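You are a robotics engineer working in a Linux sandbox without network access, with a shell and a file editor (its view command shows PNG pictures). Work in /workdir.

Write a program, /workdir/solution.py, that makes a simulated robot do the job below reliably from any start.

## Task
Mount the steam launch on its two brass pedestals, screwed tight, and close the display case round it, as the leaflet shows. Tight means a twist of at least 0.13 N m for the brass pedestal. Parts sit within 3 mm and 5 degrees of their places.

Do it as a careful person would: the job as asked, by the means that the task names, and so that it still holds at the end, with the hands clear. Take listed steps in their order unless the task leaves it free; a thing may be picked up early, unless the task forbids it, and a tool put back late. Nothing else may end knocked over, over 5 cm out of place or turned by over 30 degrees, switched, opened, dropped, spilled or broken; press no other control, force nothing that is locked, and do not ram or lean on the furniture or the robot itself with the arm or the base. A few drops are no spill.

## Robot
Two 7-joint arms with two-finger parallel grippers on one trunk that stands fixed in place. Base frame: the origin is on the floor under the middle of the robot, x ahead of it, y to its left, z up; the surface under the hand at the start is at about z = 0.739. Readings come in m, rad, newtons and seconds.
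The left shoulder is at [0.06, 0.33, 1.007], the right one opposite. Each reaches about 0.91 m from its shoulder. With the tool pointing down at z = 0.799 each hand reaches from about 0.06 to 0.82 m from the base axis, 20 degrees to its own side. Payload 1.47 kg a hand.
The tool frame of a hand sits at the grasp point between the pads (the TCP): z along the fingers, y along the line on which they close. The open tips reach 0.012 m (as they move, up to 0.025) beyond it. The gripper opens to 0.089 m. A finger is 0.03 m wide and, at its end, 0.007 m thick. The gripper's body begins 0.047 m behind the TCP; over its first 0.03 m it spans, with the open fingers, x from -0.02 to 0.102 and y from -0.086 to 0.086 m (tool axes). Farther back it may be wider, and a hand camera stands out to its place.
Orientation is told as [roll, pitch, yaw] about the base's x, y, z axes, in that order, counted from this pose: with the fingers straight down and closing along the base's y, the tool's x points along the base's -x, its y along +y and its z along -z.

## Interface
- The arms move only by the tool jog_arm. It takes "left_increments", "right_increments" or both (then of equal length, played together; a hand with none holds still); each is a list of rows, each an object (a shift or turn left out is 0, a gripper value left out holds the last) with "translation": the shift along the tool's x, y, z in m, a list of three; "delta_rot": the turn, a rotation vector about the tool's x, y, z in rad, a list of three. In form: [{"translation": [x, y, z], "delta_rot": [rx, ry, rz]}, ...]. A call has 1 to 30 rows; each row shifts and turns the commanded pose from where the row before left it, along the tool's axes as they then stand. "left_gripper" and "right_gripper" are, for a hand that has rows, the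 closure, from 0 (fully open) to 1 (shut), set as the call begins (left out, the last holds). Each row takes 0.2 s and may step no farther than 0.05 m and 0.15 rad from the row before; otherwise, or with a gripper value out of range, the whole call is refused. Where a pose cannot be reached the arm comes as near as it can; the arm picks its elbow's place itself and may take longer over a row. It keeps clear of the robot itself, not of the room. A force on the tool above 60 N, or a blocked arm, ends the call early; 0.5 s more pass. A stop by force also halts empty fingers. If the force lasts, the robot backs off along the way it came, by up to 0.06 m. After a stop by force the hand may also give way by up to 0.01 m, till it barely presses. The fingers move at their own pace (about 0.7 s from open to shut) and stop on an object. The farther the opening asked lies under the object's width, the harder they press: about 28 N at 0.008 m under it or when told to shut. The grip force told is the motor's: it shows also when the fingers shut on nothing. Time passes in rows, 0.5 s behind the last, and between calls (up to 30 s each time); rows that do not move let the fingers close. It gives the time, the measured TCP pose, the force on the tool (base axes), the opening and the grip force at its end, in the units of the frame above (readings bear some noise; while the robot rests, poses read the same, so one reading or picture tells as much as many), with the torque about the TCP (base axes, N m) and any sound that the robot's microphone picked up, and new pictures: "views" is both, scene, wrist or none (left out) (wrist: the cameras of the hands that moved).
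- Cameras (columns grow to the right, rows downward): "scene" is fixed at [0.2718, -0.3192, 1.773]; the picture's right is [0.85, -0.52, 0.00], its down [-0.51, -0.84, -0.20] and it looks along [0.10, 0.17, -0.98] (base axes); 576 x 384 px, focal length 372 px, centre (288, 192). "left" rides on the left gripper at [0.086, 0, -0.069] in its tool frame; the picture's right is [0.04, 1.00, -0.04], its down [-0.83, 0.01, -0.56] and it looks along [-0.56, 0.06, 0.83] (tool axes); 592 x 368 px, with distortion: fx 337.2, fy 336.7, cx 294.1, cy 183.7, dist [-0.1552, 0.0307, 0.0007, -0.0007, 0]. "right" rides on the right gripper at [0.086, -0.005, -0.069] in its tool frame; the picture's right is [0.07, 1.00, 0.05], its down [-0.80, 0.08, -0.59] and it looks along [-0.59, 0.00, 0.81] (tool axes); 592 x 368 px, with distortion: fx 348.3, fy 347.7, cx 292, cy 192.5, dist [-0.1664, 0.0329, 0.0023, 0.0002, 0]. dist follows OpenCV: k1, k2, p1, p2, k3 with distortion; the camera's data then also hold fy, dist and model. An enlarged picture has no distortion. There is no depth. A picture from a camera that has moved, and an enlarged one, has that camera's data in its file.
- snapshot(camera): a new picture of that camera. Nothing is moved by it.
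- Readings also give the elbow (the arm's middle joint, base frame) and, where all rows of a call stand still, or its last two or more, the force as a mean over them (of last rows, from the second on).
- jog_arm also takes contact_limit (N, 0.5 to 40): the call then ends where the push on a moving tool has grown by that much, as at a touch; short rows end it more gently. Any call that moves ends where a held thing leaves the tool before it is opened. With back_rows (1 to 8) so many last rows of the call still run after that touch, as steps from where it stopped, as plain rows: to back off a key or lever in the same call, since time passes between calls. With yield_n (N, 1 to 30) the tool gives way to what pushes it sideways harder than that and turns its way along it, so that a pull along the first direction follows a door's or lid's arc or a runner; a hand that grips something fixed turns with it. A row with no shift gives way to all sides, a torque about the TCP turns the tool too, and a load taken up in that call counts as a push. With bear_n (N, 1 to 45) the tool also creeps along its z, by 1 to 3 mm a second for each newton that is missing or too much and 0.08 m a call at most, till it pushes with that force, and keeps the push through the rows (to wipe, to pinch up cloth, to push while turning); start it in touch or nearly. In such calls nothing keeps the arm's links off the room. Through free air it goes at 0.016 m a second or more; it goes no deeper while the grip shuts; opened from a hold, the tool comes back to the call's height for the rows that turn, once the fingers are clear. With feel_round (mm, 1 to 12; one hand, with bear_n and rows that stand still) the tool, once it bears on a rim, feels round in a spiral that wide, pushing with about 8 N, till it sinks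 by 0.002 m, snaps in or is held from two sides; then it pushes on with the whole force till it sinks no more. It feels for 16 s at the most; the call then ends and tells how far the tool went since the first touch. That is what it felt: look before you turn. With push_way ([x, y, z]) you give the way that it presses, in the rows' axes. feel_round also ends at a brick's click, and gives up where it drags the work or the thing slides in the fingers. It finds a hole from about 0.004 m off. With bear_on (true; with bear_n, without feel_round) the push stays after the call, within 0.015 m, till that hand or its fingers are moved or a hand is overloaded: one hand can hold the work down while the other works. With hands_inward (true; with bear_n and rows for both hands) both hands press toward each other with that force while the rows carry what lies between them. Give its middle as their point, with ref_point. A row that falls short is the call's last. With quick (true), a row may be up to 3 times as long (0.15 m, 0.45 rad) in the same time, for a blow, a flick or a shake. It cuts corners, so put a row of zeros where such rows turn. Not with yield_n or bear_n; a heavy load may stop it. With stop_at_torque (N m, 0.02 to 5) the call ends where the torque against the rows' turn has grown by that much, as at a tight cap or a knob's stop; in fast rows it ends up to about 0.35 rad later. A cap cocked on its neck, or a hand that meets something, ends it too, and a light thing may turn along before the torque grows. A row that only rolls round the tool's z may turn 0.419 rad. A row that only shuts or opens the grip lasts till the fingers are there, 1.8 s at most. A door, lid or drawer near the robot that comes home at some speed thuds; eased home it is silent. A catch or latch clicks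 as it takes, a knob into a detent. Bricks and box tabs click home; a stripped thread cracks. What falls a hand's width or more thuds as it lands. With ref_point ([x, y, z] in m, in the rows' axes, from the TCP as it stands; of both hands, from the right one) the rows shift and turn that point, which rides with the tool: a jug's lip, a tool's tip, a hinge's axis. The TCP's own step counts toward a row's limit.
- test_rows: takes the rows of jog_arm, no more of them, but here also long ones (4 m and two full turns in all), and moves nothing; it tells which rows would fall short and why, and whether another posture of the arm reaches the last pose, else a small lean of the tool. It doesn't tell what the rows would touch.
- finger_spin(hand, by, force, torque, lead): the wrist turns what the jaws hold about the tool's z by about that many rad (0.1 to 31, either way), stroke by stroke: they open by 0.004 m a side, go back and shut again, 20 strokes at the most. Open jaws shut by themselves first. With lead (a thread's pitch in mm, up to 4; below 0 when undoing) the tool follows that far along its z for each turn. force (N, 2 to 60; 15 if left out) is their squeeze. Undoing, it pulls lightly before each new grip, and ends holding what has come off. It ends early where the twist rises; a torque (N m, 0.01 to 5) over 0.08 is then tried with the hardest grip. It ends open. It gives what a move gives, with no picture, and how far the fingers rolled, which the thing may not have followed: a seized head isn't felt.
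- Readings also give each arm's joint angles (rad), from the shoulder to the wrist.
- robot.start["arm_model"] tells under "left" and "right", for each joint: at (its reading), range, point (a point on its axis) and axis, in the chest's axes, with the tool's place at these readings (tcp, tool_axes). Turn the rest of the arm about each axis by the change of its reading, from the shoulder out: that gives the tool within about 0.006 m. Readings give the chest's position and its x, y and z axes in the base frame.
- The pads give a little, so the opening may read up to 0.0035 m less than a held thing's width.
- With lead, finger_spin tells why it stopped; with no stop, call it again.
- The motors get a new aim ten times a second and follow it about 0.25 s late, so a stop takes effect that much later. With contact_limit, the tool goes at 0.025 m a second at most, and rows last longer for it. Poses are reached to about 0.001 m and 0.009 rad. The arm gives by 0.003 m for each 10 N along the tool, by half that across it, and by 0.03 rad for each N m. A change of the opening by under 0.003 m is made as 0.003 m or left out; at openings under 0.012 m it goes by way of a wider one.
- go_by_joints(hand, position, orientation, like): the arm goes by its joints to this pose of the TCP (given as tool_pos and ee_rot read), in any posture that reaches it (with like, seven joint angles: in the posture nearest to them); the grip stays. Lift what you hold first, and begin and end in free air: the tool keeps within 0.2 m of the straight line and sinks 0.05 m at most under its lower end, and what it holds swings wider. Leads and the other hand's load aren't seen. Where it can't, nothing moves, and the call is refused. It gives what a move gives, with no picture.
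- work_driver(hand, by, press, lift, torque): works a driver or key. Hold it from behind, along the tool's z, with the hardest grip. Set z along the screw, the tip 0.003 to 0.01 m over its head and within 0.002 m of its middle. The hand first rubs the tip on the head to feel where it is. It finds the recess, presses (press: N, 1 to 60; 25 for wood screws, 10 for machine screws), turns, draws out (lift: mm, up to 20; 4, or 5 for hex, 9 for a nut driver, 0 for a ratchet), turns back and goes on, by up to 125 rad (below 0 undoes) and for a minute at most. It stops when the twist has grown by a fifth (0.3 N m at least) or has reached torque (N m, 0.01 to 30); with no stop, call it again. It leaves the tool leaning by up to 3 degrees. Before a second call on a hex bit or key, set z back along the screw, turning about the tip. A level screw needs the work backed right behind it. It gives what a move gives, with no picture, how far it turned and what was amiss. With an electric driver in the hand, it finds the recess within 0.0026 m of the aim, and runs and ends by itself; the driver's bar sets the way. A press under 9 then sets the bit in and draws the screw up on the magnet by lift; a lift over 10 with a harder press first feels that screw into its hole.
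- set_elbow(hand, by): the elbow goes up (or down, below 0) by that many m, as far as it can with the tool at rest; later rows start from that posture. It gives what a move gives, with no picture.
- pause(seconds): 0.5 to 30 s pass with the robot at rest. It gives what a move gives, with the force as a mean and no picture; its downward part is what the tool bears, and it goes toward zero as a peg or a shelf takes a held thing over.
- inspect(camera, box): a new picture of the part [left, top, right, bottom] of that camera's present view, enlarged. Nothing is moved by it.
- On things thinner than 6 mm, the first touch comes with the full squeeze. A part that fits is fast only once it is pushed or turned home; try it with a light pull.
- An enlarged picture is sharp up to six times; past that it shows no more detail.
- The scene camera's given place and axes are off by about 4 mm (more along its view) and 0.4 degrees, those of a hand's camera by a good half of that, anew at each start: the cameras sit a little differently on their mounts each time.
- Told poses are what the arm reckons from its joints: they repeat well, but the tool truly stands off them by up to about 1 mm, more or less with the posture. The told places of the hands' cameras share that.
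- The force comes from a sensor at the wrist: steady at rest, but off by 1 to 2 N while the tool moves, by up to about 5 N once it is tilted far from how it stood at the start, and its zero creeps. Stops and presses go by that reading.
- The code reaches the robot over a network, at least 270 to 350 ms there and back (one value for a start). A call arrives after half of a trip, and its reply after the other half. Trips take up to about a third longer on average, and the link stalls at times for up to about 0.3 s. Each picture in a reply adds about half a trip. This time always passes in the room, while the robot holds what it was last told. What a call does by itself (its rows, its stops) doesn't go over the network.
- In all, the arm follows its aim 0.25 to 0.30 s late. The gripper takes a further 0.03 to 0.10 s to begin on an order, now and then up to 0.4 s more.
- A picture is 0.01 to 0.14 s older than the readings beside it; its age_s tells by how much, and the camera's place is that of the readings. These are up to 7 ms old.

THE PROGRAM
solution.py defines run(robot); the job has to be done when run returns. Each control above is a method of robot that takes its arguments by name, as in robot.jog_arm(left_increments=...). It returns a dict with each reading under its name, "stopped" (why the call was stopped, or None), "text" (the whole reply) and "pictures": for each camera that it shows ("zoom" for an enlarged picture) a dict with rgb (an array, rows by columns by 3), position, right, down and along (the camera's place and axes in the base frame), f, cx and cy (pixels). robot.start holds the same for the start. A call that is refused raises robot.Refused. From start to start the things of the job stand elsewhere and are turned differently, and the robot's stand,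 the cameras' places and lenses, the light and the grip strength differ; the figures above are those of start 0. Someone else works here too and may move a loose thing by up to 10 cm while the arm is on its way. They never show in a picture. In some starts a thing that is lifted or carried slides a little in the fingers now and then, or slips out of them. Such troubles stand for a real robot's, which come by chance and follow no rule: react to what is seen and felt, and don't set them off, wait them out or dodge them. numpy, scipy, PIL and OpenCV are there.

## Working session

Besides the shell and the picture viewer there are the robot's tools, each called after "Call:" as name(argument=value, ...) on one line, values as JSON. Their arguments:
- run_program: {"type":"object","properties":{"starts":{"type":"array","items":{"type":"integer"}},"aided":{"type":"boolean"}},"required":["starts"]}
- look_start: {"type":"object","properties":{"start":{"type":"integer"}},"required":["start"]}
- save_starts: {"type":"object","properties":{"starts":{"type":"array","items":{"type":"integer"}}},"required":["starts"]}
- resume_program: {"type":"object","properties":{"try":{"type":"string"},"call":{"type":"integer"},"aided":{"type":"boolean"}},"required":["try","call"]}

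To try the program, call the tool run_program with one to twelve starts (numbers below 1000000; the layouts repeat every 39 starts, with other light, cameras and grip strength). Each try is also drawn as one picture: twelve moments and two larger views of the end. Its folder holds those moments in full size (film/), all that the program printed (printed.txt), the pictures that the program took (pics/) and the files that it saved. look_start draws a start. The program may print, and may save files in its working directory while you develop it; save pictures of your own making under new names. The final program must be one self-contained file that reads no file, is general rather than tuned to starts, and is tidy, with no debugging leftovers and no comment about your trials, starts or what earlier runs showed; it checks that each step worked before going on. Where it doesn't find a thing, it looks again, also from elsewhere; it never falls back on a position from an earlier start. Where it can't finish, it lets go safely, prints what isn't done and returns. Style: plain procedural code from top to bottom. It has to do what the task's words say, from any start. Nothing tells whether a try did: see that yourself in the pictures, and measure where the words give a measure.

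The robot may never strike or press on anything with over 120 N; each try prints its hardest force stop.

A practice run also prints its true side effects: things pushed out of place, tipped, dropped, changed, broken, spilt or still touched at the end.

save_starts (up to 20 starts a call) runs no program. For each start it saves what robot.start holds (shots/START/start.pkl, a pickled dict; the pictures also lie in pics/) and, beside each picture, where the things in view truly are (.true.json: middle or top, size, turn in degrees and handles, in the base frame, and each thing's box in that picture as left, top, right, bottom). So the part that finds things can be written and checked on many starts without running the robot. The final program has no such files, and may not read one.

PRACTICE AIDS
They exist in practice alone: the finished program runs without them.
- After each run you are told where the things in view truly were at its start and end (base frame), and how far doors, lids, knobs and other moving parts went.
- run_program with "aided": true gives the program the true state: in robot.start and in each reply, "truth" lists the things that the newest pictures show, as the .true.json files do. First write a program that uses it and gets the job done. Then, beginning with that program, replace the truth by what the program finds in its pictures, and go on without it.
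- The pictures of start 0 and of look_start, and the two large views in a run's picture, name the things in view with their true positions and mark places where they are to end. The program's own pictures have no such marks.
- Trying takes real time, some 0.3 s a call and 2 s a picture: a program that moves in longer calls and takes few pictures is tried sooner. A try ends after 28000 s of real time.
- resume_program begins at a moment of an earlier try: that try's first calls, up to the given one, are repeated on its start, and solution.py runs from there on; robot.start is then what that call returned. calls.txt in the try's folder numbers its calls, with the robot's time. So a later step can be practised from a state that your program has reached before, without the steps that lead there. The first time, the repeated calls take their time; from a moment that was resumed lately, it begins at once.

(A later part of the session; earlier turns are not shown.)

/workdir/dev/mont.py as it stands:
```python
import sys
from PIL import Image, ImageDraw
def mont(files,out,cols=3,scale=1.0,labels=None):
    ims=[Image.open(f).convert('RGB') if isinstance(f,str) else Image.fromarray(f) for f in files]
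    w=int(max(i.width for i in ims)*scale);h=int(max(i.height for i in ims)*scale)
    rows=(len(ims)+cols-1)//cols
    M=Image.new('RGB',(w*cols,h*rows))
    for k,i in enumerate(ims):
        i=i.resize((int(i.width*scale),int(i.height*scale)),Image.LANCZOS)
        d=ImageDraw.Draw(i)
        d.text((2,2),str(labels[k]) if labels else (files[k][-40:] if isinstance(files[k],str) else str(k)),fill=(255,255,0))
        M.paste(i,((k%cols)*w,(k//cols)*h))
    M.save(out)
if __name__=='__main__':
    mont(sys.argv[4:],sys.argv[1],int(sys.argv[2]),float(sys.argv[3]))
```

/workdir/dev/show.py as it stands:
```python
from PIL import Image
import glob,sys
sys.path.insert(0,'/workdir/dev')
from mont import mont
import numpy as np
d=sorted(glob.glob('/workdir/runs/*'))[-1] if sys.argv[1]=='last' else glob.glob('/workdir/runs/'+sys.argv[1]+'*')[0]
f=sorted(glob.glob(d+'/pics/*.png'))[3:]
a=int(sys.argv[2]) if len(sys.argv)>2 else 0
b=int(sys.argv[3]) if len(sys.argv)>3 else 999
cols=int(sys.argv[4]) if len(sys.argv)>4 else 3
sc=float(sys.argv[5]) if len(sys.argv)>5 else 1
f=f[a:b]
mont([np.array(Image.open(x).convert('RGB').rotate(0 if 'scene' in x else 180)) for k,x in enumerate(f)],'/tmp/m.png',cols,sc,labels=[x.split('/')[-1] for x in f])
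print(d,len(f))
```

```bash
cd /workdir; head -c 7000 runs/006*/printed.txt; python3 dev/show.py last
```

```text
left (0, 0, 0) (0, 0, 0) 1 -> [0. 0. 0.] [0. 0. 0.] [0.3839, 0.2584, 1.1017] [-0.002, 0.002, 0.0] [0.852, -0.559, -0.452, 2.105, -0.232, 1.55, -2.674] 0.52
left (0.02, 0.01, 0) (0, 0, 0) 3 -> [60.   30.2   0.06] [ 0.    -0.003  0.   ] [0.3239, 0.2886, 1.1017] [-0.002, -0.001, 0.0] [0.791, -0.791, -0.379, 2.246, -0.267, 1.644, -2.644] 0.79
left (0, 0, 0) (0, 0, 0) 1 -> [-0.4 -0.2  0. ] [-0.     0.003 -0.   ] [0.3243, 0.2884, 1.1017] [-0.002, 0.002, 0.0] [0.792, -0.785, -0.38, 2.243, -0.265, 1.646, -2.644] 0.57
left (0, 0, 0) (0, 0, 0) 1 -> [0. 0. 0.] [0. 0. 0.] [0.3243, 0.2884, 1.1017] [-0.002, 0.002, 0.0] [0.792, -0.787, -0.38, 2.243, -0.265, 1.646, -2.644] 0.56
left (0, 0, 0) (0, 0, 0) 5 -> [0. 0. 0.] [0. 0. 0.] [0.3243, 0.2884, 1.1017] [-0.002, 0.002, 0.0] [0.792, -0.787, -0.38, 2.243, -0.265, 1.646, -2.644] 0.96
left (0.0003, 0, 0) (0, 0, 0) 1 -> [0. 0. 0.] [0. 0. 0.] [0.3243, 0.2884, 1.1017] [-0.002, 0.002, 0.0] [0.792, -0.787, -0.38, 2.243, -0.265, 1.646, -2.644] 0.73
left (0.0003, 0, 0) (0, 0, 0) 1 -> [0. 0. 0.] [0. 0. 0.] [0.3243, 0.2884, 1.1017] [-0.002, 0.002, 0.0] [0.792, -0.787, -0.38, 2.243, -0.265, 1.646, -2.644] 0.57
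left (0.0003, 0, 0) (0, 0, 0) 1 -> [1.4 0.1 0.1] [0. 0. 0.] [0.3229, 0.2885, 1.1016] [-0.002, 0.002, 0.0] [0.791, -0.791, -0.379, 2.246, -0.265, 1.648, -2.644] 0.6
left (0.0003, 0, 0) (0, 0, 0) 1 -> [-0.1 -0.  -0. ] [0. 0. 0.] [0.323, 0.2885, 1.1016] [-0.002, 0.002, 0.0] [0.791, -0.791, -0.379, 2.246, -0.265, 1.648, -2.644] 0.58
left (0.0003, 0, 0) (0, 0, 0) 1 -> [0. 0. 0.] [0. 0. 0.] [0.323, 0.2885, 1.1016] [-0.002, 0.002, 0.0] [0.791, -0.791, -0.379, 2.246, -0.265, 1.648, -2.644] 0.57
left (0.0003, 0, 0) (0, 0, 0) 1 -> [0. 0. 0.] [0. 0. 0.] [0.323, 0.2885, 1.1016] [-0.002, 0.002, 0.0] [0.791, -0.791, -0.379, 2.246, -0.265, 1.648, -2.644] 0.68
left (-0.0003, 0, 0) (0, 0, 0) 1 -> [0. 0. 0.] [0. 0. 0.] [0.323, 0.2885, 1.1016] [-0.002, 0.002, 0.0] [0.791, -0.791, -0.379, 2.246, -0.265, 1.648, -2.644] 0.59
left (-0.0003, 0, 0) (0, 0, 0) 1 -> [0. 0. 0.] [0. 0. 0.] [0.323, 0.2885, 1.1016] [-0.002, 0.002, 0.0] [0.791, -0.791, -0.379, 2.246, -0.265, 1.648, -2.644] 0.56
left (-0.0003, 0, 0) (0, 0, 0) 1 -> [0. 0. 0.] [0. 0. 0.] [0.323, 0.2885, 1.1016] [-0.002, 0.002, 0.0] [0.791, -0.791, -0.379, 2.246, -0.265, 1.648, -2.644] 0.57
left (-0.0003, 0, 0) (0, 0, 0) 1 -> [0. 0. 0.] [0. 0. 0.] [0.323, 0.2885, 1.1016] [-0.002, 0.002, 0.0] [0.791, -0.791, -0.379, 2.246, -0.265, 1.648, -2.644] 0.56
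left (-0.0003, 0, 0) (0, 0, 0) 1 -> [-1.2 -0.1  0.1] [0. 0. 0.] [0.3242, 0.2884, 1.1015] [-0.002, 0.002, 0.0] [0.792, -0.785, -0.38, 2.243, -0.265, 1.646, -2.644] 0.68
left (-0.0003, 0, 0) (0, 0, 0) 1 -> [0.1 0.  0. ] [0. 0. 0.] [0.3241, 0.2884, 1.1015] [-0.002, 0.002, 0.0] [0.792, -0.787, -0.38, 2.243, -0.265, 1.646, -2.644] 0.6
left (0, 0.0003, 0) (0, 0, 0) 1 -> [0. 0. 0.] [0. 0. 0.] [0.3241, 0.2884, 1.1015] [-0.002, 0.002, 0.0] [0.792, -0.787, -0.38, 2.243, -0.265, 1.646, -2.644] 0.61
left (0, 0.0003, 0) (0, 0, 0) 1 -> [0. 0. 0.] [0. 0. 0.] [0.3241, 0.2884, 1.1015] [-0.002, 0.002, 0.0] [0.792, -0.787, -0.38, 2.243, -0.265, 1.646, -2.644] 0.67
left (0, 0.0003, 0) (0, 0, 0) 1 -> [ 0.5  0.9 -0.3] [0. 0. 0.] [0.3236, 0.2893, 1.1018] [-0.002, 0.002, 0.0] [0.791, -0.791, -0.38, 2.244, -0.267, 1.648, -2.646] 0.58
left (0, 0.0003, 0) (0, 0, 0) 1 -> [-0.8  0.5  0.1] [0. 0. 0.] [0.3244, 0.2898, 1.1017] [-0.002, 0.002, 0.0] [0.791, -0.787, -0.384, 2.243, -0.267, 1.646, -2.648] 0.69
left (0, 0, 0) (0, 0, 0.002) 1 -> [ 0.1 -0.1  0. ] [0. 0. 0.] [0.3243, 0.2897, 1.1017] [-0.002, 0.002, 0.0] [0.791, -0.789, -0.382, 2.243, -0.267, 1.646, -2.648] 0.6
left (0, 0, 0) (0, 0, 0.002) 1 -> [-0.1 -0.  -0. ] [0. 0. 0.] [0.3244, 0.2897, 1.1017] [-0.002, 0.002, 0.0] [0.791, -0.789, -0.382, 2.243, -0.267, 1.646, -2.648] 0.59
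left (0, 0, 0) (0, 0, 0.002) 1 -> [0.1 0.  0.1] [-0.     0.     0.009] [0.3243, 0.2897, 1.1016] [-0.002, 0.002, -0.009] [0.794, -0.789, -0.384, 2.243, -0.269, 1.648, -2.655] 0.6
left (0, 0, 0) (0, 0, 0.002) 1 -> [ 0.  -0.  -0.1] [0. 0. 0.] [0.3243, 0.2897, 1.1017] [-0.002, 0.002, -0.009] [0.794, -0.789, -0.384, 2.243, -0.269, 1.648, -2.655] 0.6
left (0, 0, 0) (0, 0, -0.15) 8 -> [-0.4  0.1  0.2] [-0.0023 -0.0018 -1.203 ] [0.3247, 0.2898, 1.1015] [0.002, 0.0, 1.194] [0.442, -0.717, -0.182, 2.251, -0.119, 1.6, -1.648] 1.54
left (0, 0, 0) (0, 0, 0) 1 -> [ 0.04  0.09 -0.1 ] [0.001 0.002 0.004] [0.3246, 0.2898, 1.1016] [0.001, 0.002, 1.19] [0.443, -0.719, -0.182, 2.251, -0.119, 1.602, -1.649] 0.58
    ['time_s: 31.4', "left joints allow a turn about the tool's z of: [2.967, -6.283]"] ['stopped', 'text', 'time_s', "left joints allow a turn about the tool's z of", 'truth', 'pictures']
{'stopped': None, 'text': 'left hand would fall short: row 2 (row 2: the arm is stretched; short by 0.522 m and 0.0 rad; no clear posture reaches the last pose from here)', 'left hand would fall short': 'row 2 (row 2: the arm is stretched; short by 0.522 m and 0.0 rad; no clear posture reaches the last pose from here)', 'truth': [{'name': 'display case base', 'centre': [0.552, 0.135, 0.824], 'size': [0.302, 0.139, 0.139], 'yaw': -99.0, 'tilt': 0, 'foot_top_z': [0.755, 0.894]}, {'name': 'model steam launch', 'centre': [0.363, 0.029, 0.795], 'size': [0.2, 0.047, 0.08], 'yaw': -96.0, 'tilt': 0, 'foot_top_z': [0.755, 0.835]}, {'name': 'display case lid', 'centre': [0.597, -0.212, 0.771], 'size': [0.294, 0.131, 0.033], 'yaw': 107.0, 'tilt': 0, 'foot_top_z': [0.755, 0.788]}, {'name': 'long pane', 'centre': [0.521, 0.453, 0.817], 'size': [0.257, 0.003, 0.116], 'yaw': 1.0, 'tilt': 0, 'foot_top_z': [0.759,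 0.875]}, {'name': 'short pane', 'centre': [0.592, 0.371, 0.817], 'size': [0.094, 0.003, 0.116], 'yaw': 1.0, 'tilt': 1, 'foot_top_z': [0.759, 0.875]}, {'name': 'long pane', 'centre': [0.521, 0.418, 0.817], 'size': [0.257, 0.003, 0.116], 'yaw': 1.0, 'tilt': 1, 'foot_top_z': [0.759, 0.875]}, {'name': 'short pane', 'centre': [0.593, 0.335, 0.817], 'size': [0.094, 0.003, 0.116], 'yaw': 1.0, 'tilt': 1, 'foot_top_z': [0.759, 0.875]}, {'name': 'brass pedestal', 'centre': [0.35, 0.251, 0.767], 'size': [0.026, 0.026, 0.032], 'yaw': -23.0, 'tilt': 90, 'foot_top_z': [0.752, 0.783]}, {'name': 'brass pedestal', 'centre': [0.462, -0.192, 0.767], 'size': [0.026, 0.026, 0.032], 'yaw': -17.0, 'tilt': 90, 'foot_top_z': [0.752, 0.783]}, {'name': 'display case project board', 'centre': [0.509, 0.122, 0.76], 'size': [0.774, 0.328, 0.034], 'yaw': -89.0, 'tilt': 0, 'foot_top_z': [0.743, 0.777]}], 'pictures': {}}
left (0, 0, -0.05) (0, 0, 0) 10 -> [-2.000e-02  7.200e-01 -2.785e+02] [ 0.003 -0.004  0.001] [0.3244, 0.2905, 1.3801] [-0.002, -0.002, 1.189] [0.389, 0.094, -0.323, 0.456, 0.054, 2.594, -1.841] 1.53
    ['time_s: 34.3', 'left hand out of reach, approached as far as the arm can: row 6 (row 6: the arm is stretched; short by 0.022 m and 0.0 rad)', "left joints allow a turn about the tool's z of: [1.222, -5.061]"] ['stopped', 'text', 'time_s', 'left hand out of reach, approached as far as the arm can', "left joints allow a /workdir/runs/006_start4 9
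```

View /tmp/m.png

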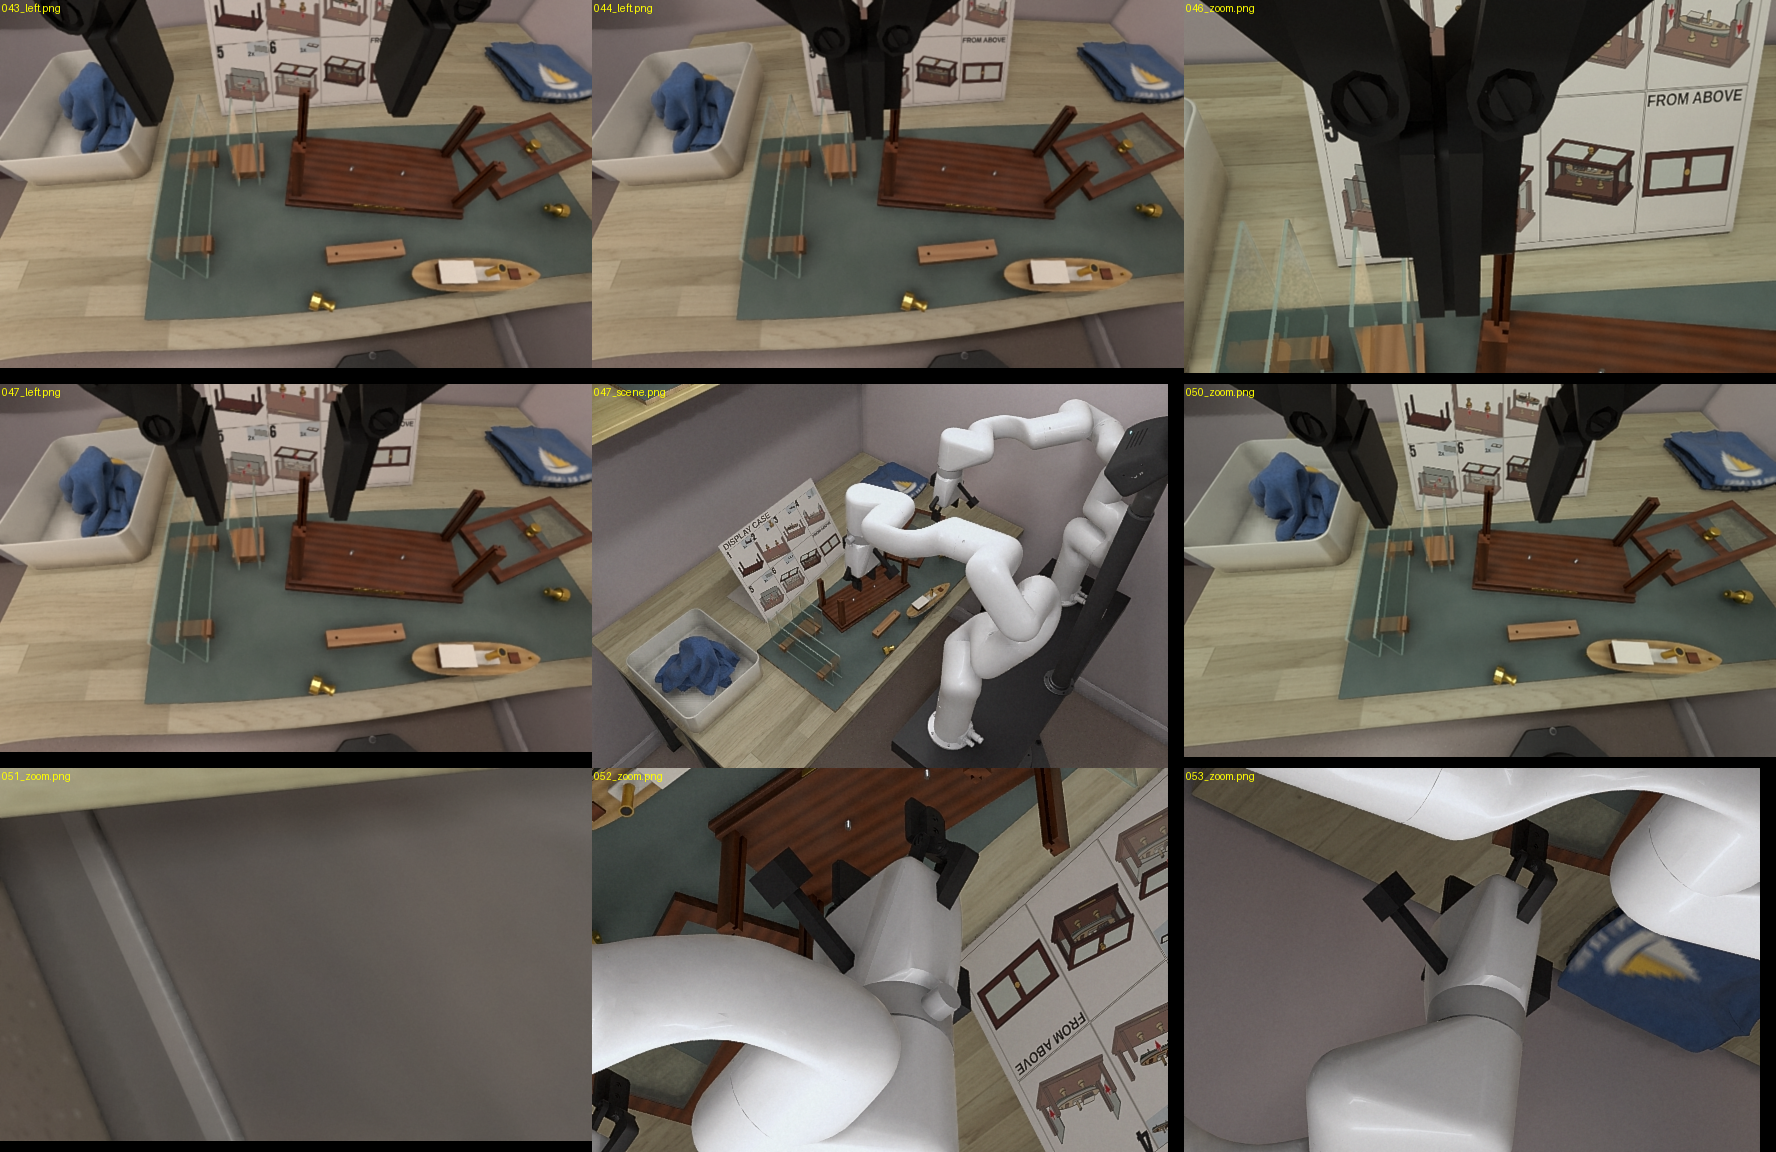

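```bash
cd /workdir; grep -n -A12 "0, -0.05)" runs/006*/printed.txt | cut -c1-220 | grep -v array; tail -22 runs/006*/calls.txt | head -12 | tr '\n' ';'; python3 - <<'E'
import pickle,numpy as np,os
from scipy.spatial.transform import Rotation as Rot
np.set_printoptions(precision=4,suppress=True,linewidth=150)
R0=np.diag([-1.,1,-1])
for s in (0,4):
  d=pickle.load(open(f'shots/{s}/start.pkl','rb'))
  for h in('left','right'):
    m=d['arm_model'][h]
    R=np.eye(3);t=np.zeros(3);P=[];A=[]
    for i in range(7):
        p=np.array(m['point'][i]);a=np.array(m['axis'][i]);a/=np.linalg.norm(a)
        P.append(R@p+t);A.append(R@a)
        Ri=Rot.from_rotvec(a*(0-m['at'][i])).as_matrix()
        t=t+R@(p-Ri@p);R=R@Ri
    if s==0: print(h);print(np.hstack([P,A]))
    print(R@m['tcp']+t,(R@np.array(m['tool_axes']).T).ravel())
C=[]
for s in range(39):
  if not os.path.exists(f'shots/{s}/start.pkl'):continue
  d=pickle.load(open(f'shots/{s}/start.pkl','rb'))
  for h in('left','right'):
    c=d['pictures'][h];R=Rot.from_euler('xyz',d[h+'_ee_rot']).as_matrix()@R0
    C.append(np.r_[R.T@(c['position']-d[h+'_tool_pos']),R.T@c['along'],R.T@c['right'],c['f'],c['cx'],c['cy'],c['dist'][0],c['rgb'].shape[:2],d[h+'_tool_pos']])
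C=np.array(C);print(C.min(0));print(C.max(0))
E
```

```text
30:left (0, 0, -0.05) (0, 0, 0) 10 -> [-2.000e-02  7.200e-01 -2.785e+02] [ 0.003 -0.004  0.001] [0.3244, 0.2905, 1.3801] [-0.002, -0.002, 1.189] [0.389, 0.094, -0.323, 0.456, 0.054, 2.594, -1.841] 1.53
31-    ['time_s: 34.3', 'left hand out of reach, approached as far as the arm can: row 6 (row 6: the arm is stretched; short by 0.022 m and 0.0 rad)', "left joints allow a turn about the tool's z of: [1.222, -5.061]"] ['
32-left (0, 0, 0.05) (0, 0, 0) 1 -> [-0.59  0.81 50.2 ] [-0.007 -0.002  0.001] [0.324, 0.2914, 1.3299] [0.005, -0.004, 1.188] [0.665, -0.295, -0.314, 1.169, -0.12, 2.255, -1.665] 0.95
33-    ['time_s: 35.8', "left joints allow a turn about the tool's z of: [2.269, -5.061]"] ['stopped', 'text', 'time_s', "left joints allow a turn about the tool's z of", 'truth', 'pictures']
34-    ['time_s: 37.9'] ['stopped', 'text', 'time_s', 'truth', 'pictures']
36-       [-5.97669506e-01, -8.01742474e-01, -4.08144090e-04],
37-       [-1.99999867e-03,  1.99999467e-03, -9.99996000e-01]])) [-0.286, -0.475, 0.278, 2.089, 0.126, 1.515, -0.686]
38-left (0, 0, 0) (0, 0, 0) 1 -> [-0.04 -0.22  0.2 ] [ 0.    -0.     0.003] [0.4004, 0.3003, 1.1002] [0.002, -0.002, 2.498] [-0.284, -0.476, 0.276, 2.091, 0.126, 1.513, -0.688] 0.55
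39-    ['time_s: 39.0', "left joints allow a turn about the tool's z of: [2.618, -4.887]"] ['stopped', 'text', 'time_s', "left joints allow a turn about the tool's z of", 'truth', 'pictures']
40-    ['time_s: 44.1'] ['stopped', 'text', 'time_s', 'truth', 'pictures']
42-       [ 0.00199999,  0.99999002,  0.00399598],
24 26.9 s jog_arm;25 27.9 s jog_arm;26 30.4 s jog_arm;27 31.4 s jog_arm;28 31.8 s test_rows;29 34.3 s jog_arm;30 35.8 s jog_arm;31 37.9 s go_by_joints;32 39.0 s jog_arm;33 44.1 s go_by_joints;34 45.2 s jog_arm;35 47.0 s pause;left
[[ 0.06    0.33    0.      0.      0.     -1.    ]
 [ 0.06    0.33    0.      0.      1.      0.    ]
 [ 0.06    0.3301  0.293  -0.0001  0.     -1.    ]
 [ 0.1125  0.33    0.293   0.      1.     -0.0001]
 [ 0.035   0.3301  0.6356 -0.0001 -0.0001 -1.    ]
 [ 0.035   0.3301  0.6356 -0.      1.     -0.0001]
 [-0.0411  0.3301  0.7326 -0.0001 -0.0001 -1.    ]]
[-0.0411  0.3301  0.8824] [-1.      0.      0.0001 -0.     -1.      0.0001  0.0001  0.0001  1.    ]
right
[[ 0.06   -0.33    0.      0.      0.      1.    ]
 [ 0.06   -0.33    0.     -0.0001  1.      0.    ]
 [ 0.06   -0.33    0.293  -0.0001  0.      1.    ]
 [ 0.1125 -0.33    0.2929 -0.0001  1.     -0.0001]
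 [ 0.0349 -0.33    0.6354 -0.      0.      1.    ]
 [ 0.0349 -0.33    0.6354 -0.      1.     -0.    ]
 [-0.0411 -0.33    0.7324 -0.     -0.      1.    ]]
[-0.0412 -0.33    0.8822] [-1.      0.0001 -0.     -0.0001 -1.     -0.     -0.     -0.      1.    ]
[-0.0408  0.33    0.8823] [-1.      0.0001 -0.0001 -0.0001 -1.     -0.0001 -0.0001 -0.0001  1.    ]
[-0.041  -0.3299  0.8822] [-1.  0. -0. -0. -1. -0. -0. -0.  1.]
[  0.083   -0.0055  -0.0702  -0.5903  -0.0681   0.8072  -0.0922   0.9936  -0.0895 269.1    278.2    173.      -0.1984 368.     592.       0.2528
  -0.4525   1.0021]
[  0.0953   0.0065  -0.0628  -0.4424   0.0695   0.896    0.1136   1.       0.0994 377.7    312.4    193.9     -0.1207 368.     592.       0.5091
   0.6806   1.1185]
```

Call:
save_starts(starts=[39,40,41,42,43,44,45,51,53,54,78,79,80,81,83,1170,1171])

```text
shots/39: start.pkl, pics/000_scene.true.json, pics/000_right.true.json, pics/000_left.true.json
shots/40: start.pkl, pics/000_scene.true.json, pics/000_right.true.json, pics/000_left.true.json
shots/41: start.pkl, pics/000_scene.true.json, pics/000_right.true.json, pics/000_left.true.json
shots/42: start.pkl, pics/000_scene.true.json, pics/000_right.true.json, pics/000_left.true.json
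shots/43: start.pkl, pics/000_scene.true.json, pics/000_right.true.json, pics/000_left.true.json
start 44: the simulator could not run this start; take another
shots/45: start.pkl, pics/000_scene.true.json, pics/000_right.true.json, pics/000_left.true.json
shots/51: start.pkl, pics/000_scene.true.json, pics/000_right.true.json, pics/000_left.true.json
shots/53: start.pkl, pics/000_scene.true.json, pics/000_right.true.json, pics/000_left.true.json
shots/54: start.pkl, pics/000_scene.true.json, pics/000_right.true.json, pics/000_left.true.json
shots/78: start.pkl, pics/000_scene.true.json, pics/000_right.true.json, pics/000_left.true.json
shots/79: start.pkl, pics/000_scene.true.json, pics/000_right.true.json, pics/000_left.true.json
shots/80: start.pkl, pics/000_scene.true.json, pics/000_right.true.json, pics/000_left.true.json
shots/81: start.pkl, pics/000_scene.true.json, pics/000_right.true.json, pics/000_left.true.json
start 83: the simulator could not run this start; take another
shots/1170: start.pkl, pics/000_scene.true.json, pics/000_right.true.json, pics/000_left.true.json
shots/1171: start.pkl, pics/000_scene.true.json, pics/000_right.true.json, pics/000_left.true.json
```

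```bash
cd /workdir; python3 - <<'E'
import json,os,pickle,numpy as np
def T(i):
    out=[]
    for c in('scene','left','right'):
        for o in json.load(open(f'shots/{i}/pics/000_{c}.true.json'))['things']:
            if not any(p['name']==o['name'] and p['centre']==o['centre'] for p in out): out.append(o)
    return out
for i in [0,39,78,1170,1,40,79,1171,2,41,80,3,42,81,12,51,15,54]:
    if not os.path.exists(f'shots/{i}/start.pkl'): continue
    t=T(i)
    s=f'{i:4d} '
    for n in ['display case base','model steam launch','brass pedestal','display case lid']:
        for o in t:
            if o['name']==n:
                c=o['centre']
                s+=f"|{n.split()[-1][:3]} {c[0]:.2f},{c[1]:+.2f} y{o['yaw']:+4.0f}"
                if n in('model steam launch','brass pedestal'): s+=f" t{o['tilt']:3d}"
                if n=='display case base': zb=o['foot_top_z'][0]; s+=f" L{o['size'][0]:.3f} z{zb:.3f}"
    print(s)
rel={};sz={}
for i in range(39):
    if not os.path.exists(f'shots/{i}/start.pkl'): continue
    t=T(i);b=[o for o in t if 'board' in o['name']][0];sc=b['size'][0]/.739
    a=np.radians(b['yaw']+90);R=np.array([[np.cos(a),np.sin(a)],[-np.sin(a),np.cos(a)]])
    k={}
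    for o in t:
        k[o['name']]=k.get(o['name'],0)+1
        p=R@(np.array(o['centre'][:2])-b['centre'][:2])
        if 'pane' in o['name']:p/=sc
        rel.setdefault(o['name']+str(k[o['name']]),[]).append([*p,(o['yaw']-b['yaw']+180)%360-180,(o['foot_top_z'][0]-b['foot_top_z'][0])/sc,*o['centre'][:2]])
        sz.setdefault(o['name'],[]).append(np.array(o['size'])/sc)
np.set_printoptions(precision=4,suppress=True,linewidth=150)
for n,v in rel.items(): print(n,len(v),np.min(v,0),np.max(v,0))
for n,v in sz.items(): print(n,np.round(np.mean(v,0)*1000,2),np.round(np.std(v,0)*1000,2))
E
```

```text
   0 |bas 0.44,-0.07 y -80 L0.288 z0.751|lau 0.27,+0.12 y +87 t  0|ped 0.47,+0.12 y +97 t 90|ped 0.31,-0.20 y +23 t 90|lid 0.39,-0.39 y  +6
  39 |bas 0.44,-0.07 y -80 L0.288 z0.751|lau 0.27,+0.12 y +87 t  0|ped 0.47,+0.12 y +97 t 90|ped 0.31,-0.20 y +23 t 90|lid 0.39,-0.39 y  +6
  78 |bas 0.44,-0.07 y -80 L0.288 z0.751|lau 0.27,+0.12 y +87 t  0|ped 0.47,+0.12 y +97 t 90|ped 0.31,-0.20 y +23 t 90|lid 0.39,-0.39 y  +6
1170 |bas 0.44,-0.07 y -80 L0.288 z0.751|lau 0.27,+0.12 y +87 t  0|ped 0.47,+0.12 y +97 t 90|ped 0.31,-0.20 y +23 t 90|lid 0.39,-0.39 y  +6
   1 |bas 0.57,-0.05 y -96 L0.291 z0.761|lau 0.44,+0.12 y-138 t 56|ped 0.43,-0.13 y+105 t 90|ped 0.41,-0.31 y +68 t 90|lid 0.52,-0.35 y +77
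  40 |bas 0.57,-0.05 y -96 L0.291 z0.761|lau 0.44,+0.12 y-139 t 56|ped 0.43,-0.13 y+105 t 90|ped 0.41,-0.31 y +68 t 90|lid 0.52,-0.35 y +77
  79 |bas 0.57,-0.05 y -96 L0.291 z0.761|lau 0.43,+0.13 y-138 t 78|ped 0.43,-0.13 y+105 t 90|ped 0.41,-0.31 y +68 t 90|lid 0.52,-0.35 y +77
1171 |bas 0.57,-0.05 y -96 L0.291 z0.761|lau 0.44,+0.12 y-138 t 56|ped 0.43,-0.13 y+105 t 90|ped 0.41,-0.31 y +68 t 90|lid 0.52,-0.35 y +77
   2 |bas 0.52,+0.12 y -81 L0.284 z0.744|lau 0.28,+0.09 y+105 t  0|ped 0.32,+0.24 y +74 t 90|ped 0.36,-0.03 y+153 t  0|lid 0.43,-0.17 y-174
  41 |bas 0.52,+0.12 y -81 L0.284 z0.744|lau 0.28,+0.09 y+105 t  0|ped 0.32,+0.24 y +74 t 90|ped 0.36,-0.03 y+153 t  0|lid 0.43,-0.17 y-174
  80 |bas 0.52,+0.12 y -81 L0.284 z0.744|lau 0.28,+0.09 y+105 t  0|ped 0.32,+0.24 y +74 t 90|ped 0.36,-0.03 y+153 t  0|lid 0.43,-0.17 y-174
   3 |bas 0.62,+0.05 y -72 L0.300 z0.746|lau 0.41,+0.11 y +76 t 56|ped 0.45,-0.06 y +71 t 90|ped 0.57,-0.10 y  -2 t 90|lid 0.62,-0.26 y +21
  42 |bas 0.62,+0.05 y -72 L0.300 z0.746|lau 0.40,+0.12 y +77 t 77|ped 0.45,-0.06 y +71 t 90|ped 0.57,-0.10 y  -2 t 90|lid 0.62,-0.26 y +21
  81 |bas 0.62,+0.05 y -72 L0.300 z0.746|lau 0.40,+0.11 y +77 t 77|ped 0.45,-0.06 y +71 t 90|ped 0.57,-0.10 y  -2 t 90|lid 0.62,-0.26 y +21
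  12 |bas 0.65,+0.06 y -94 L0.296 z0.751|lau 0.52,+0.02 y +61 t 78|ped 0.39,-0.01 y +87 t 90|ped 0.48,-0.10 y +93 t 90|lid 0.48,-0.25 y  -2
  51 |bas 0.65,+0.06 y -94 L0.296 z0.751|lau 0.52,+0.02 y +57 t 56|ped 0.39,-0.01 y+102 t 90|ped 0.48,-0.10 y +93 t 90|lid 0.48,-0.25 y  -2
  15 |bas 0.49,-0.07 y -79 L0.286 z0.751|lau 0.27,+0.16 y +52 t 75|ped 0.27,-0.11 y +64 t 90|ped 0.36,-0.19 y +68 t 90|lid 0.42,-0.31 y-173
  54 |bas 0.49,-0.07 y -79 L0.286 z0.751|lau 0.27,+0.17 y +44 t 88|ped 0.27,-0.11 y +64 t 90|ped 0.36,-0.19 y +68 t 90|lid 0.42,-0.31 y-173
display case base1 37 [   0.0256   -0.0804 -180.        0.0106    0.437    -0.239 ] [  0.1116   0.0324 175.       0.0122   0.659    0.234 ]
model steam launch1 37 [  -0.1725   -0.0904 -180.       -0.0192    0.271    -0.037 ] [ -0.0481   0.2042 178.       0.0176   0.524    0.329 ]
display case lid1 37 [  -0.0633   -0.3775 -180.        0.0106    0.392    -0.515 ] [  0.0822  -0.2395 155.       0.0122   0.622   -0.097 ]
long pane1 37 [ 0.0167  0.3148 90.      0.0111  0.42    0.159 ] [ 0.0249  0.3234 90.      0.0158  0.66    0.533 ]
short pane1 37 [ 0.0689  0.2348 85.      0.0109  0.498   0.07  ] [  0.0878   0.2505 106.       0.0158   0.711    0.47  ]
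long pane2 37 [ 0.0164  0.2806 90.      0.0145  0.425   0.124 ] [ 0.022   0.2831 90.      0.0158  0.654   0.5   ]
short pane2 37 [ 0.0834  0.2008 90.      0.0145  0.502   0.035 ] [ 0.0876  0.2041 90.      0.0158  0.705   0.436 ]
brass pedestal1 37 [  -0.1985   -0.1345 -178.       -0.0081    0.242    -0.207 ] [  0.0448   0.1766 161.       0.0091   0.535    0.251 ]
brass pedestal2 37 [  -0.1016   -0.3131 -175.        0.0077    0.308    -0.306 ] [  0.1013  -0.1303 175.       0.0122   0.724    0.064 ]
display case project board1 37 [ 0.     0.     0.     0.     0.412 -0.169] [0.    0.    0.    0.    0.588 0.215]
display case leaflet1 12 [  0.2842  -0.1166 -13.       0.       0.749   -0.155 ] [0.3544 0.1062 9.     0.     0.847  0.22  ]
display case base [287.98 132.67 132.67] [0.26 0.29 0.29]
model steam launch [190.47  44.39  76.78] [0.29 0.3  0.31]
display case lid [280.43 125.    31.24] [0.33 0.26 0.25]
long pane [245.4    2.96 110.87] [0.28 0.06 0.27]
short pane [ 89.95   2.96 110.87] [0.25 0.06 0.27]
brass pedestal [24.62 24.62 30.26] [0.33 0.33 0.25]
display case project board [739.   312.73  32.2 ] [0.   0.3  0.25]
display case leaflet [412.42 189.52 260.22] [7.46 3.43 4.71]
```

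```bash
mkdir -p /workdir/dev/src; cd /workdir/dev; cat > src/00_head.py <<'E'
"""Mount the steam launch on its pedestals and close the display case round it."""
import cv2
import numpy as np
from scipy import ndimage
from scipy.optimize import least_squares
from scipy.spatial.transform import Rotation

MM = 0.001
X, Y, Z = np.eye(3)
HANDS = ("left", "right")
TOOL_DOWN = np.diag([-1.0, 1.0, -1.0])
FULL_OPENING = 0.0888

# All that the program has learnt so far: readings, aims, camera corrections and the things found.
known = {}


class Trouble(Exception):
    """A step did not work out."""


E
cat > src/10_geom.py <<'E'
# ---------------------------------------------------------------- geometry

def unit(v):
    v = np.asarray(v, float)
    return v / np.maximum(np.linalg.norm(v, axis=-1, keepdims=True), 1e-12)


def pose(rotation, position):
    out = np.eye(4)
    out[:3, :3] = rotation
    out[:3, 3] = position
    return out


def shift(v):
    return pose(np.eye(3), v)


def turn(vector):
    return pose(cv2.Rodrigues(np.array(vector, float))[0], (0, 0, 0))


def turn_about(point, vector):
    return shift(point) @ turn(vector) @ shift(-np.asarray(point))


def inverse(frame):
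    return pose(frame[:3, :3].T, -frame[:3, :3].T @ frame[:3, 3])


def carry(frame, points):
    return np.asarray(points) @ frame[:3, :3].T + frame[:3, 3]


def turn_of(frame):
    return Rotation.from_matrix(frame[:3, :3]).as_rotvec()


def heading(v):
    return np.arctan2(v[1], v[0])


def level(angle):
    return np.array([np.cos(angle), np.sin(angle), 0.0])


def wrap(angle):
    return (angle + np.pi) % (2 * np.pi) - np.pi


def angle_between(a, b):
    return np.arctan2(np.linalg.norm(np.cross(a, b)), np.dot(a, b))


def apart(a, b):
    """Distance and angle between two poses."""
    return np.linalg.norm(a[:3, 3] - b[:3, 3]), np.linalg.norm(turn_of(inverse(a) @ b))


def between(a, b, share):
    out = a @ turn(share * turn_of(inverse(a) @ b))
    out[:3, 3] += share * (b[:3, 3] - a[:3, 3])
    return out


E
cat > src/20_arm.py <<'E'
# ---------------------------------------------------------------- the arms

def measure_arm(start, hand):
    """The arm's joints, tool and link lengths with all joints at zero, in the base frame."""
    model = start["arm_model"][hand]
    moved = shift(start["chest position"])
    points, axes = [], []
    for point, axis, at in zip(model["point"], model["axis"], model["at"]):
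        points.append(carry(moved, point))
        axes.append(moved[:3, :3] @ unit(axis))
        moved = moved @ turn_about(point, -at * unit(axis))
    tool = moved @ pose(Rotation.from_matrix(np.transpose(model["tool_axes"])).as_matrix(), model["tcp"])
    return {"points": np.array(points), "axes": np.array(axes), "tool": tool, "range": np.array(model["range"]),
            "upper": points[3] - points[1], "fore": points[5] - points[3], "wrist": tool[:3, 3] - points[5]}


def arm_at(hand, joints):
    """Elbow, wrist and tool pose at these joint angles."""
    arm = known["arm"][hand]
    moved, places = np.eye(4), []
    for point, axis, angle in zip(arm["points"], arm["axes"], joints):
        places.append(carry(moved, point))
        moved = moved @ turn_about(point, angle * axis)
    return places[3], places[5], moved @ arm["tool"]


def postures(hand, tools):
    """For each tool pose, with the elbow up: joint angles, reach to spare, elbow and wrist."""
    arm = known["arm"][hand]
    tools = np.reshape(tools, (-1, 4, 4))
    shoulder = arm["points"][1]
    upper, fore = np.linalg.norm(arm["upper"]), np.linalg.norm(arm["fore"])
    upper_lean, fore_lean = (np.arctan2(arm[link][0], arm[link][2]) for link in ("upper", "fore"))
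    along = tools[:, :3, 2]
    heel = tools[:, :3, 3] - arm["wrist"][2] * along - shoulder
    forearm = unit(heel * (1, 1, 0))
    for _ in range(10):
        hinge = unit(np.cross(forearm, along))
        inward = np.cross(hinge, along)
        wrist = heel - arm["wrist"][0] * inward
        span = np.linalg.norm(wrist, axis=1)
        outward = unit(wrist * (1, 1, 0))
        slope = np.arccos(wrist[:, 2] / span)
        upper_slope = slope - np.arccos(np.clip((upper ** 2 + span ** 2 - fore ** 2) / (2 * upper * span), -1, 1))
        fore_slope = slope + np.arccos(np.clip((fore ** 2 + span ** 2 - upper ** 2) / (2 * fore * span), -1, 1))
        pitch = (fore_slope - fore_lean)[:, None]
        forearm = np.sin(pitch) * outward + np.cos(pitch) * Z
    side = np.cross(Z, outward)

    def signed(a, b, axis):
        return np.arctan2(np.sum(np.cross(a, b) * axis, 1), np.sum(a * b, 1))

    joints = np.stack([np.arctan2(outward[:, 1], outward[:, 0]), upper_slope - upper_lean, 0 * span,
                       pitch[:, 0] - upper_slope + upper_lean, signed(side, hinge, forearm),
                       signed(forearm, along, hinge), signed(-inward, tools[:, :3, 0], along)], 1)
    joints *= np.sign(arm["axes"].sum(1))
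    elbow = upper * (np.sin(upper_slope)[:, None] * outward + np.cos(upper_slope)[:, None] * Z)
    return joints, upper + fore - span, elbow + shoulder, wrist + shoulder


def act(control, **arguments):
    reply = getattr(known["robot"], control)(**arguments)
    known["reading"].update(reply)
    return reply


def tool_pose(hand):
    reading = known["reading"]
    return pose(Rotation.from_euler("xyz", reading[hand + "_ee_rot"]).as_matrix() @ TOOL_DOWN,
                reading[hand + "_tool_pos"])


def opening(hand):
    return known["reading"][hand + "_grip_width"]


def force(hand):
    return np.array(known["reading"][hand + "_contact_force"])


def follow(hand, path, width=None, **options):
    """Send one row for each pose of the path. True if nothing stopped it."""
    if width is not None:
        options[hand + "_gripper"] = float(np.clip(1 - width / FULL_OPENING, 0, 1))
    for first in range(0, len(path), 30):
        rows = []
        for goal in path[first:first + 30]:
            step = inverse(known["aim"][hand]) @ goal
            rows.append({"translation": step[:3, 3].round(7).tolist(), "delta_rot": turn_of(step).round(7).tolist()})
            known["aim"][hand] = goal
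        reply = act("jog_arm", **{hand + "_increments": rows}, **options)
        if reply["stopped"] or "out of reach" in reply["text"]:
            known["aim"][hand] = tool_pose(hand)
            return False
    return True


def line(a, b, step=0.04, swing=0.13):
    distance, angle = apart(a, b)
    count = max(1, int(np.ceil(max(distance / step, angle / swing))))
    return [between(a, b, (i + 1) / count) for i in range(count)]


def move(hand, goal, step=0.04, swing=0.13, **options):
    return follow(hand, line(known["aim"][hand], goal, step, swing), **options)


def set_fingers(hand, width):
    follow(hand, [known["aim"][hand]], width)


def swing_to(hand, goal):
    """Go by the joints to the pose, ending with the elbow up."""
    limits = known["arm"][hand]["range"]
    joints = np.clip(postures(hand, goal)[0][0], limits[:, 0], limits[:, 1])
    angles = Rotation.from_matrix(goal[:3, :3] @ TOOL_DOWN).as_euler("xyz")
    try:
        reply = act("go_by_joints", hand=hand, position=goal[:3, 3].tolist(), orientation=angles.tolist(),
                    like=joints.tolist())
    except known["robot"].Refused:
        return False
    known["aim"][hand] = tool_pose(hand) if reply["stopped"] else goal
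    return not reply["stopped"]


def camera_pose(picture):
    axes = np.transpose([picture["right"], picture["down"], picture["along"]])
    return pose(Rotation.from_matrix(axes).as_matrix(), picture["position"])


def wake(robot):
    start = robot.start
    known.clear()
    known.update(robot=robot, reading=dict(start), arm={}, aim={}, mount={}, lens={}, fix={})
    for hand in HANDS:
        known["arm"][hand] = measure_arm(start, hand)
        known["aim"][hand] = tool_pose(hand)
        known["lens"][hand] = start["pictures"][hand]
        known["mount"][hand] = inverse(tool_pose(hand)) @ camera_pose(start["pictures"][hand])
        known["fix"][hand] = np.eye(4)


E
cat > devtail.py <<'E'
# ---- development helpers
import pickle, time
np.set_printoptions(precision=4, suppress=True, linewidth=160)
LOG = []
_act = act
def act(control, **a):
    try:
        r = _act(control, **a)
    except known['robot'].Refused as e:
        print('REFUSED', control, e); raise
    LOG.append((control, a, {k: v for k, v in r.items() if k != 'pictures'}))
    if r['stopped']: print('   [%d] stop:' % len(LOG), r['stopped'][:150])
    return r
def extra():
    return [l for l in known['reading']['text'].split('\n') if not l.startswith(('left_', 'right_', 'chest', 'left joints', 'right joints'))]
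def truth(name):
    return [t for t in known['reading']['truth'] if t['name'] == name]
def view_tool(hand, target, az, tilt, dist):
    """camera looks toward heading az, tilt from vertical"""
    along = np.sin(tilt) * level(az) - np.cos(tilt) * Z
    right = level(az + np.pi / 2)
    C = pose(np.transpose([right, np.cross(along, right), along]), np.array(target) - dist * along)
    return C @ inverse(known['mount'][hand])
PICS = []
def rawpic(hand, k=None, tag='', box=None):
    if k is None and box is None:
        p = act('snapshot', camera=hand)['pictures'][hand]
    else:
        L = known['lens'][hand]
        if box is None: box = [L['cx'] - 296 / k, L['cy'] - 184 / k, L['cx'] + 296 / k, L['cy'] + 184 / k]
        p = act('inspect', camera=hand, box=[int(round(b)) for b in box])['pictures']['zoom']
    PICS.append(dict(p, hand=hand, tag=tag, tool=tool_pose(hand), joints=known['reading'][hand + '_joint angles'], width=opening(hand)))
E
cat > exp1.py <<'E'
def go(h,T):
    j,sp,_,_=postures(h,T)
    cur=tool_pose(h)
    if cur[2,3]<0.97: move(h,shift((0,0,0.97-cur[2,3]))@known['aim'][h])
    U=shift((0,0,max(0.004,0.97-T[2,3])))@T
    ok=swing_to(h,U)
    if not ok: print('no swing',j,sp); return False
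    dq=np.array(known['reading'][h+'_joint angles'])-postures(h,U)[0][0]
    follow(h,line(U,shift((0,0,.002))@T)+[T,T])
    e=inverse(T)@tool_pose(h)
    print('spare %.3f q7 %.2f dq %.3f'%(sp[0],j[0,6],np.abs(dq).max()),np.round(e[:3,3]*1000,1),np.round(turn_of(e)*1000,1))
    return True
def run(robot):
    wake(robot)
    b=truth('display case base')[0]; l=truth('model steam launch')[0]; p=truth('brass pedestal'); lid=truth('display case lid')[0]
    sp=truth('short pane'); lp=truth('long pane')
    h='left'
    go('right',pose(turn(Z*1.0)[:3,:3]@TOOL_DOWN,(.27,-.47,1.08)))
    B=shift((*b['centre'][:2],b['foot_top_z'][0]))@turn(Z*np.radians(b['yaw']))
    a0=np.radians(b['yaw'])
    for az,t in((1.57,.7),(0,.6),(-1.57,.3),(3.14,.3),(-2.3,0.)):
        if go(h,view_tool(h,carry(B,(0,0,.05)),a0+az,t,.33)): rawpic(h,None,'base'); rawpic(h,1.25,'basez'); rawpic(h,2.5,'studs')
    for sx,sy in((1,1),(-1,1),(-1,-1),(1,-1)):
        c=carry(B,(sx*.128,sy*.05,.1327))
        for az,t in((-2.3,0.),(np.arctan2(sy,sx),.6)):
            if go(h,view_tool(h,c,a0+az,t,.17)): rawpic(h,6,'post%+d%+d'%(sx,sy))
    for az in(1.57,-1.57):
        if go(h,view_tool(h,carry(B,(-.035,0,.02)),a0+az,.6,.17)): rawpic(h,6,'stud')
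    if go(h,view_tool(h,carry(B,(-.125,.05,.02)),a0+2.2,.6,.3)): rawpic(h,6,'foot')
    if go(h,view_tool(h,carry(B,(-.135,-.06,.01)),a0+1.2,.8,.3)): rawpic(h,6,'corner')
    for az,t in((1.57,.9),(0.3,.8),(-1.57,.9),(3.14,.8),(2.3,0.3),(-.8,.6),(-2.3,.6)):
        if go(h,view_tool(h,l['centre'],np.radians(l['yaw'])+az,t,.3)): rawpic(h,2.3,'launch')
    for az,t in((1.57,.6),(0,.8),(-1.57,.3),(3.14,.8)):
        if go(h,view_tool(h,p[1]['centre'],np.radians(p[1]['yaw'])+az,t,.25)): rawpic(h,7,'ped')
    for az,t in((0,.6),(3.14,.3),(1.57,.5)):
        if go(h,view_tool(h,np.add(lp[1]['centre'],(0,-.02,.03)),az,t,.3)): rawpic(h,None,'panes'); rawpic(h,1.5,'panes')
    go(h,pose(turn(Z*-1.0)[:3,:3]@TOOL_DOWN,(.27,.47,1.08)))
    h='right'
    for az,t in((1.57,.9),(0.3,.8),(-1.57,.3)):
        if go(h,view_tool(h,lid['centre'],np.radians(lid['yaw'])+az,t,.33)): rawpic(h,1.5,'lid'); rawpic(h,6,'knob')
    pickle.dump((PICS,robot.start,LOG),open('data.pkl','wb'))
E
cat > mk.sh <<'E'
#!/bin/bash
cd /workdir/dev; cat $(ls src/*.py | grep -v 99_) devtail.py "$@" > ../solution.py; python3 -m py_compile ../solution.py
E
chmod +x mk.sh; ./mk.sh exp1.py; cd ..; python3 - <<'E'
from solution import *
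class R: start=pickle.load(open('shots/0/start.pkl','rb'))
wake(R)
rng=np.random.default_rng(0)
for h in HANDS:
    print(apart(arm_at(h,R.start[h+'_joint angles'])[2],tool_pose(h)))
    for i in range(4):
        T=shift((.45,0,.9))@turn(rng.normal(0,.4,3))@turn(Z*rng.uniform(-3,3))@pose(TOOL_DOWN,(0,0,0))
        j,sp,e,w=postures(h,T);print(j,sp,np.round(apart(arm_at(h,j[0])[2],T),5))
E
```

```text
(np.float64(0.0006432810414857226), np.float64(0.0017271172383043587))
[[ 0.7299  0.2087 -0.      1.9824 -0.089   0.9558  1.2785]] [0.1913] [0.0001 0.0001]
[[ 0.6162  0.1647 -0.      2.0702  0.3258  0.8602 -0.8318]] [0.2117] [0.     0.0001]
[[ 0.5316  0.0558 -0.      2.3607 -1.282  -0.012   1.7352]] [0.285] [0.0393 0.1597]
[[ 0.4021  0.1759 -0.      2.2261  1.2323  0.9685  0.1843]] [0.2501] [0.0001 0.0001]
(np.float64(0.0004031520095651189), np.float64(0.001577784347198767))
[[ 0.798   0.239   0.      1.9452 -0.2901  1.0248 -1.8855]] [0.1827] [0.0001 0.0002]
[[0.5587 0.5678 0.     1.4583 0.2989 1.5807 3.0218]] [0.0881] [0.0001 0.0002]
[[0.6205 0.0887 0.     2.2159 0.47   0.6615 0.8294]] [0.2473] [0.0001 0.0001]
[[ 0.7191  0.3519  0.      1.7517 -0.0423  1.2362 -1.3329]] [0.1415] [0.0001 0.0002]
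```

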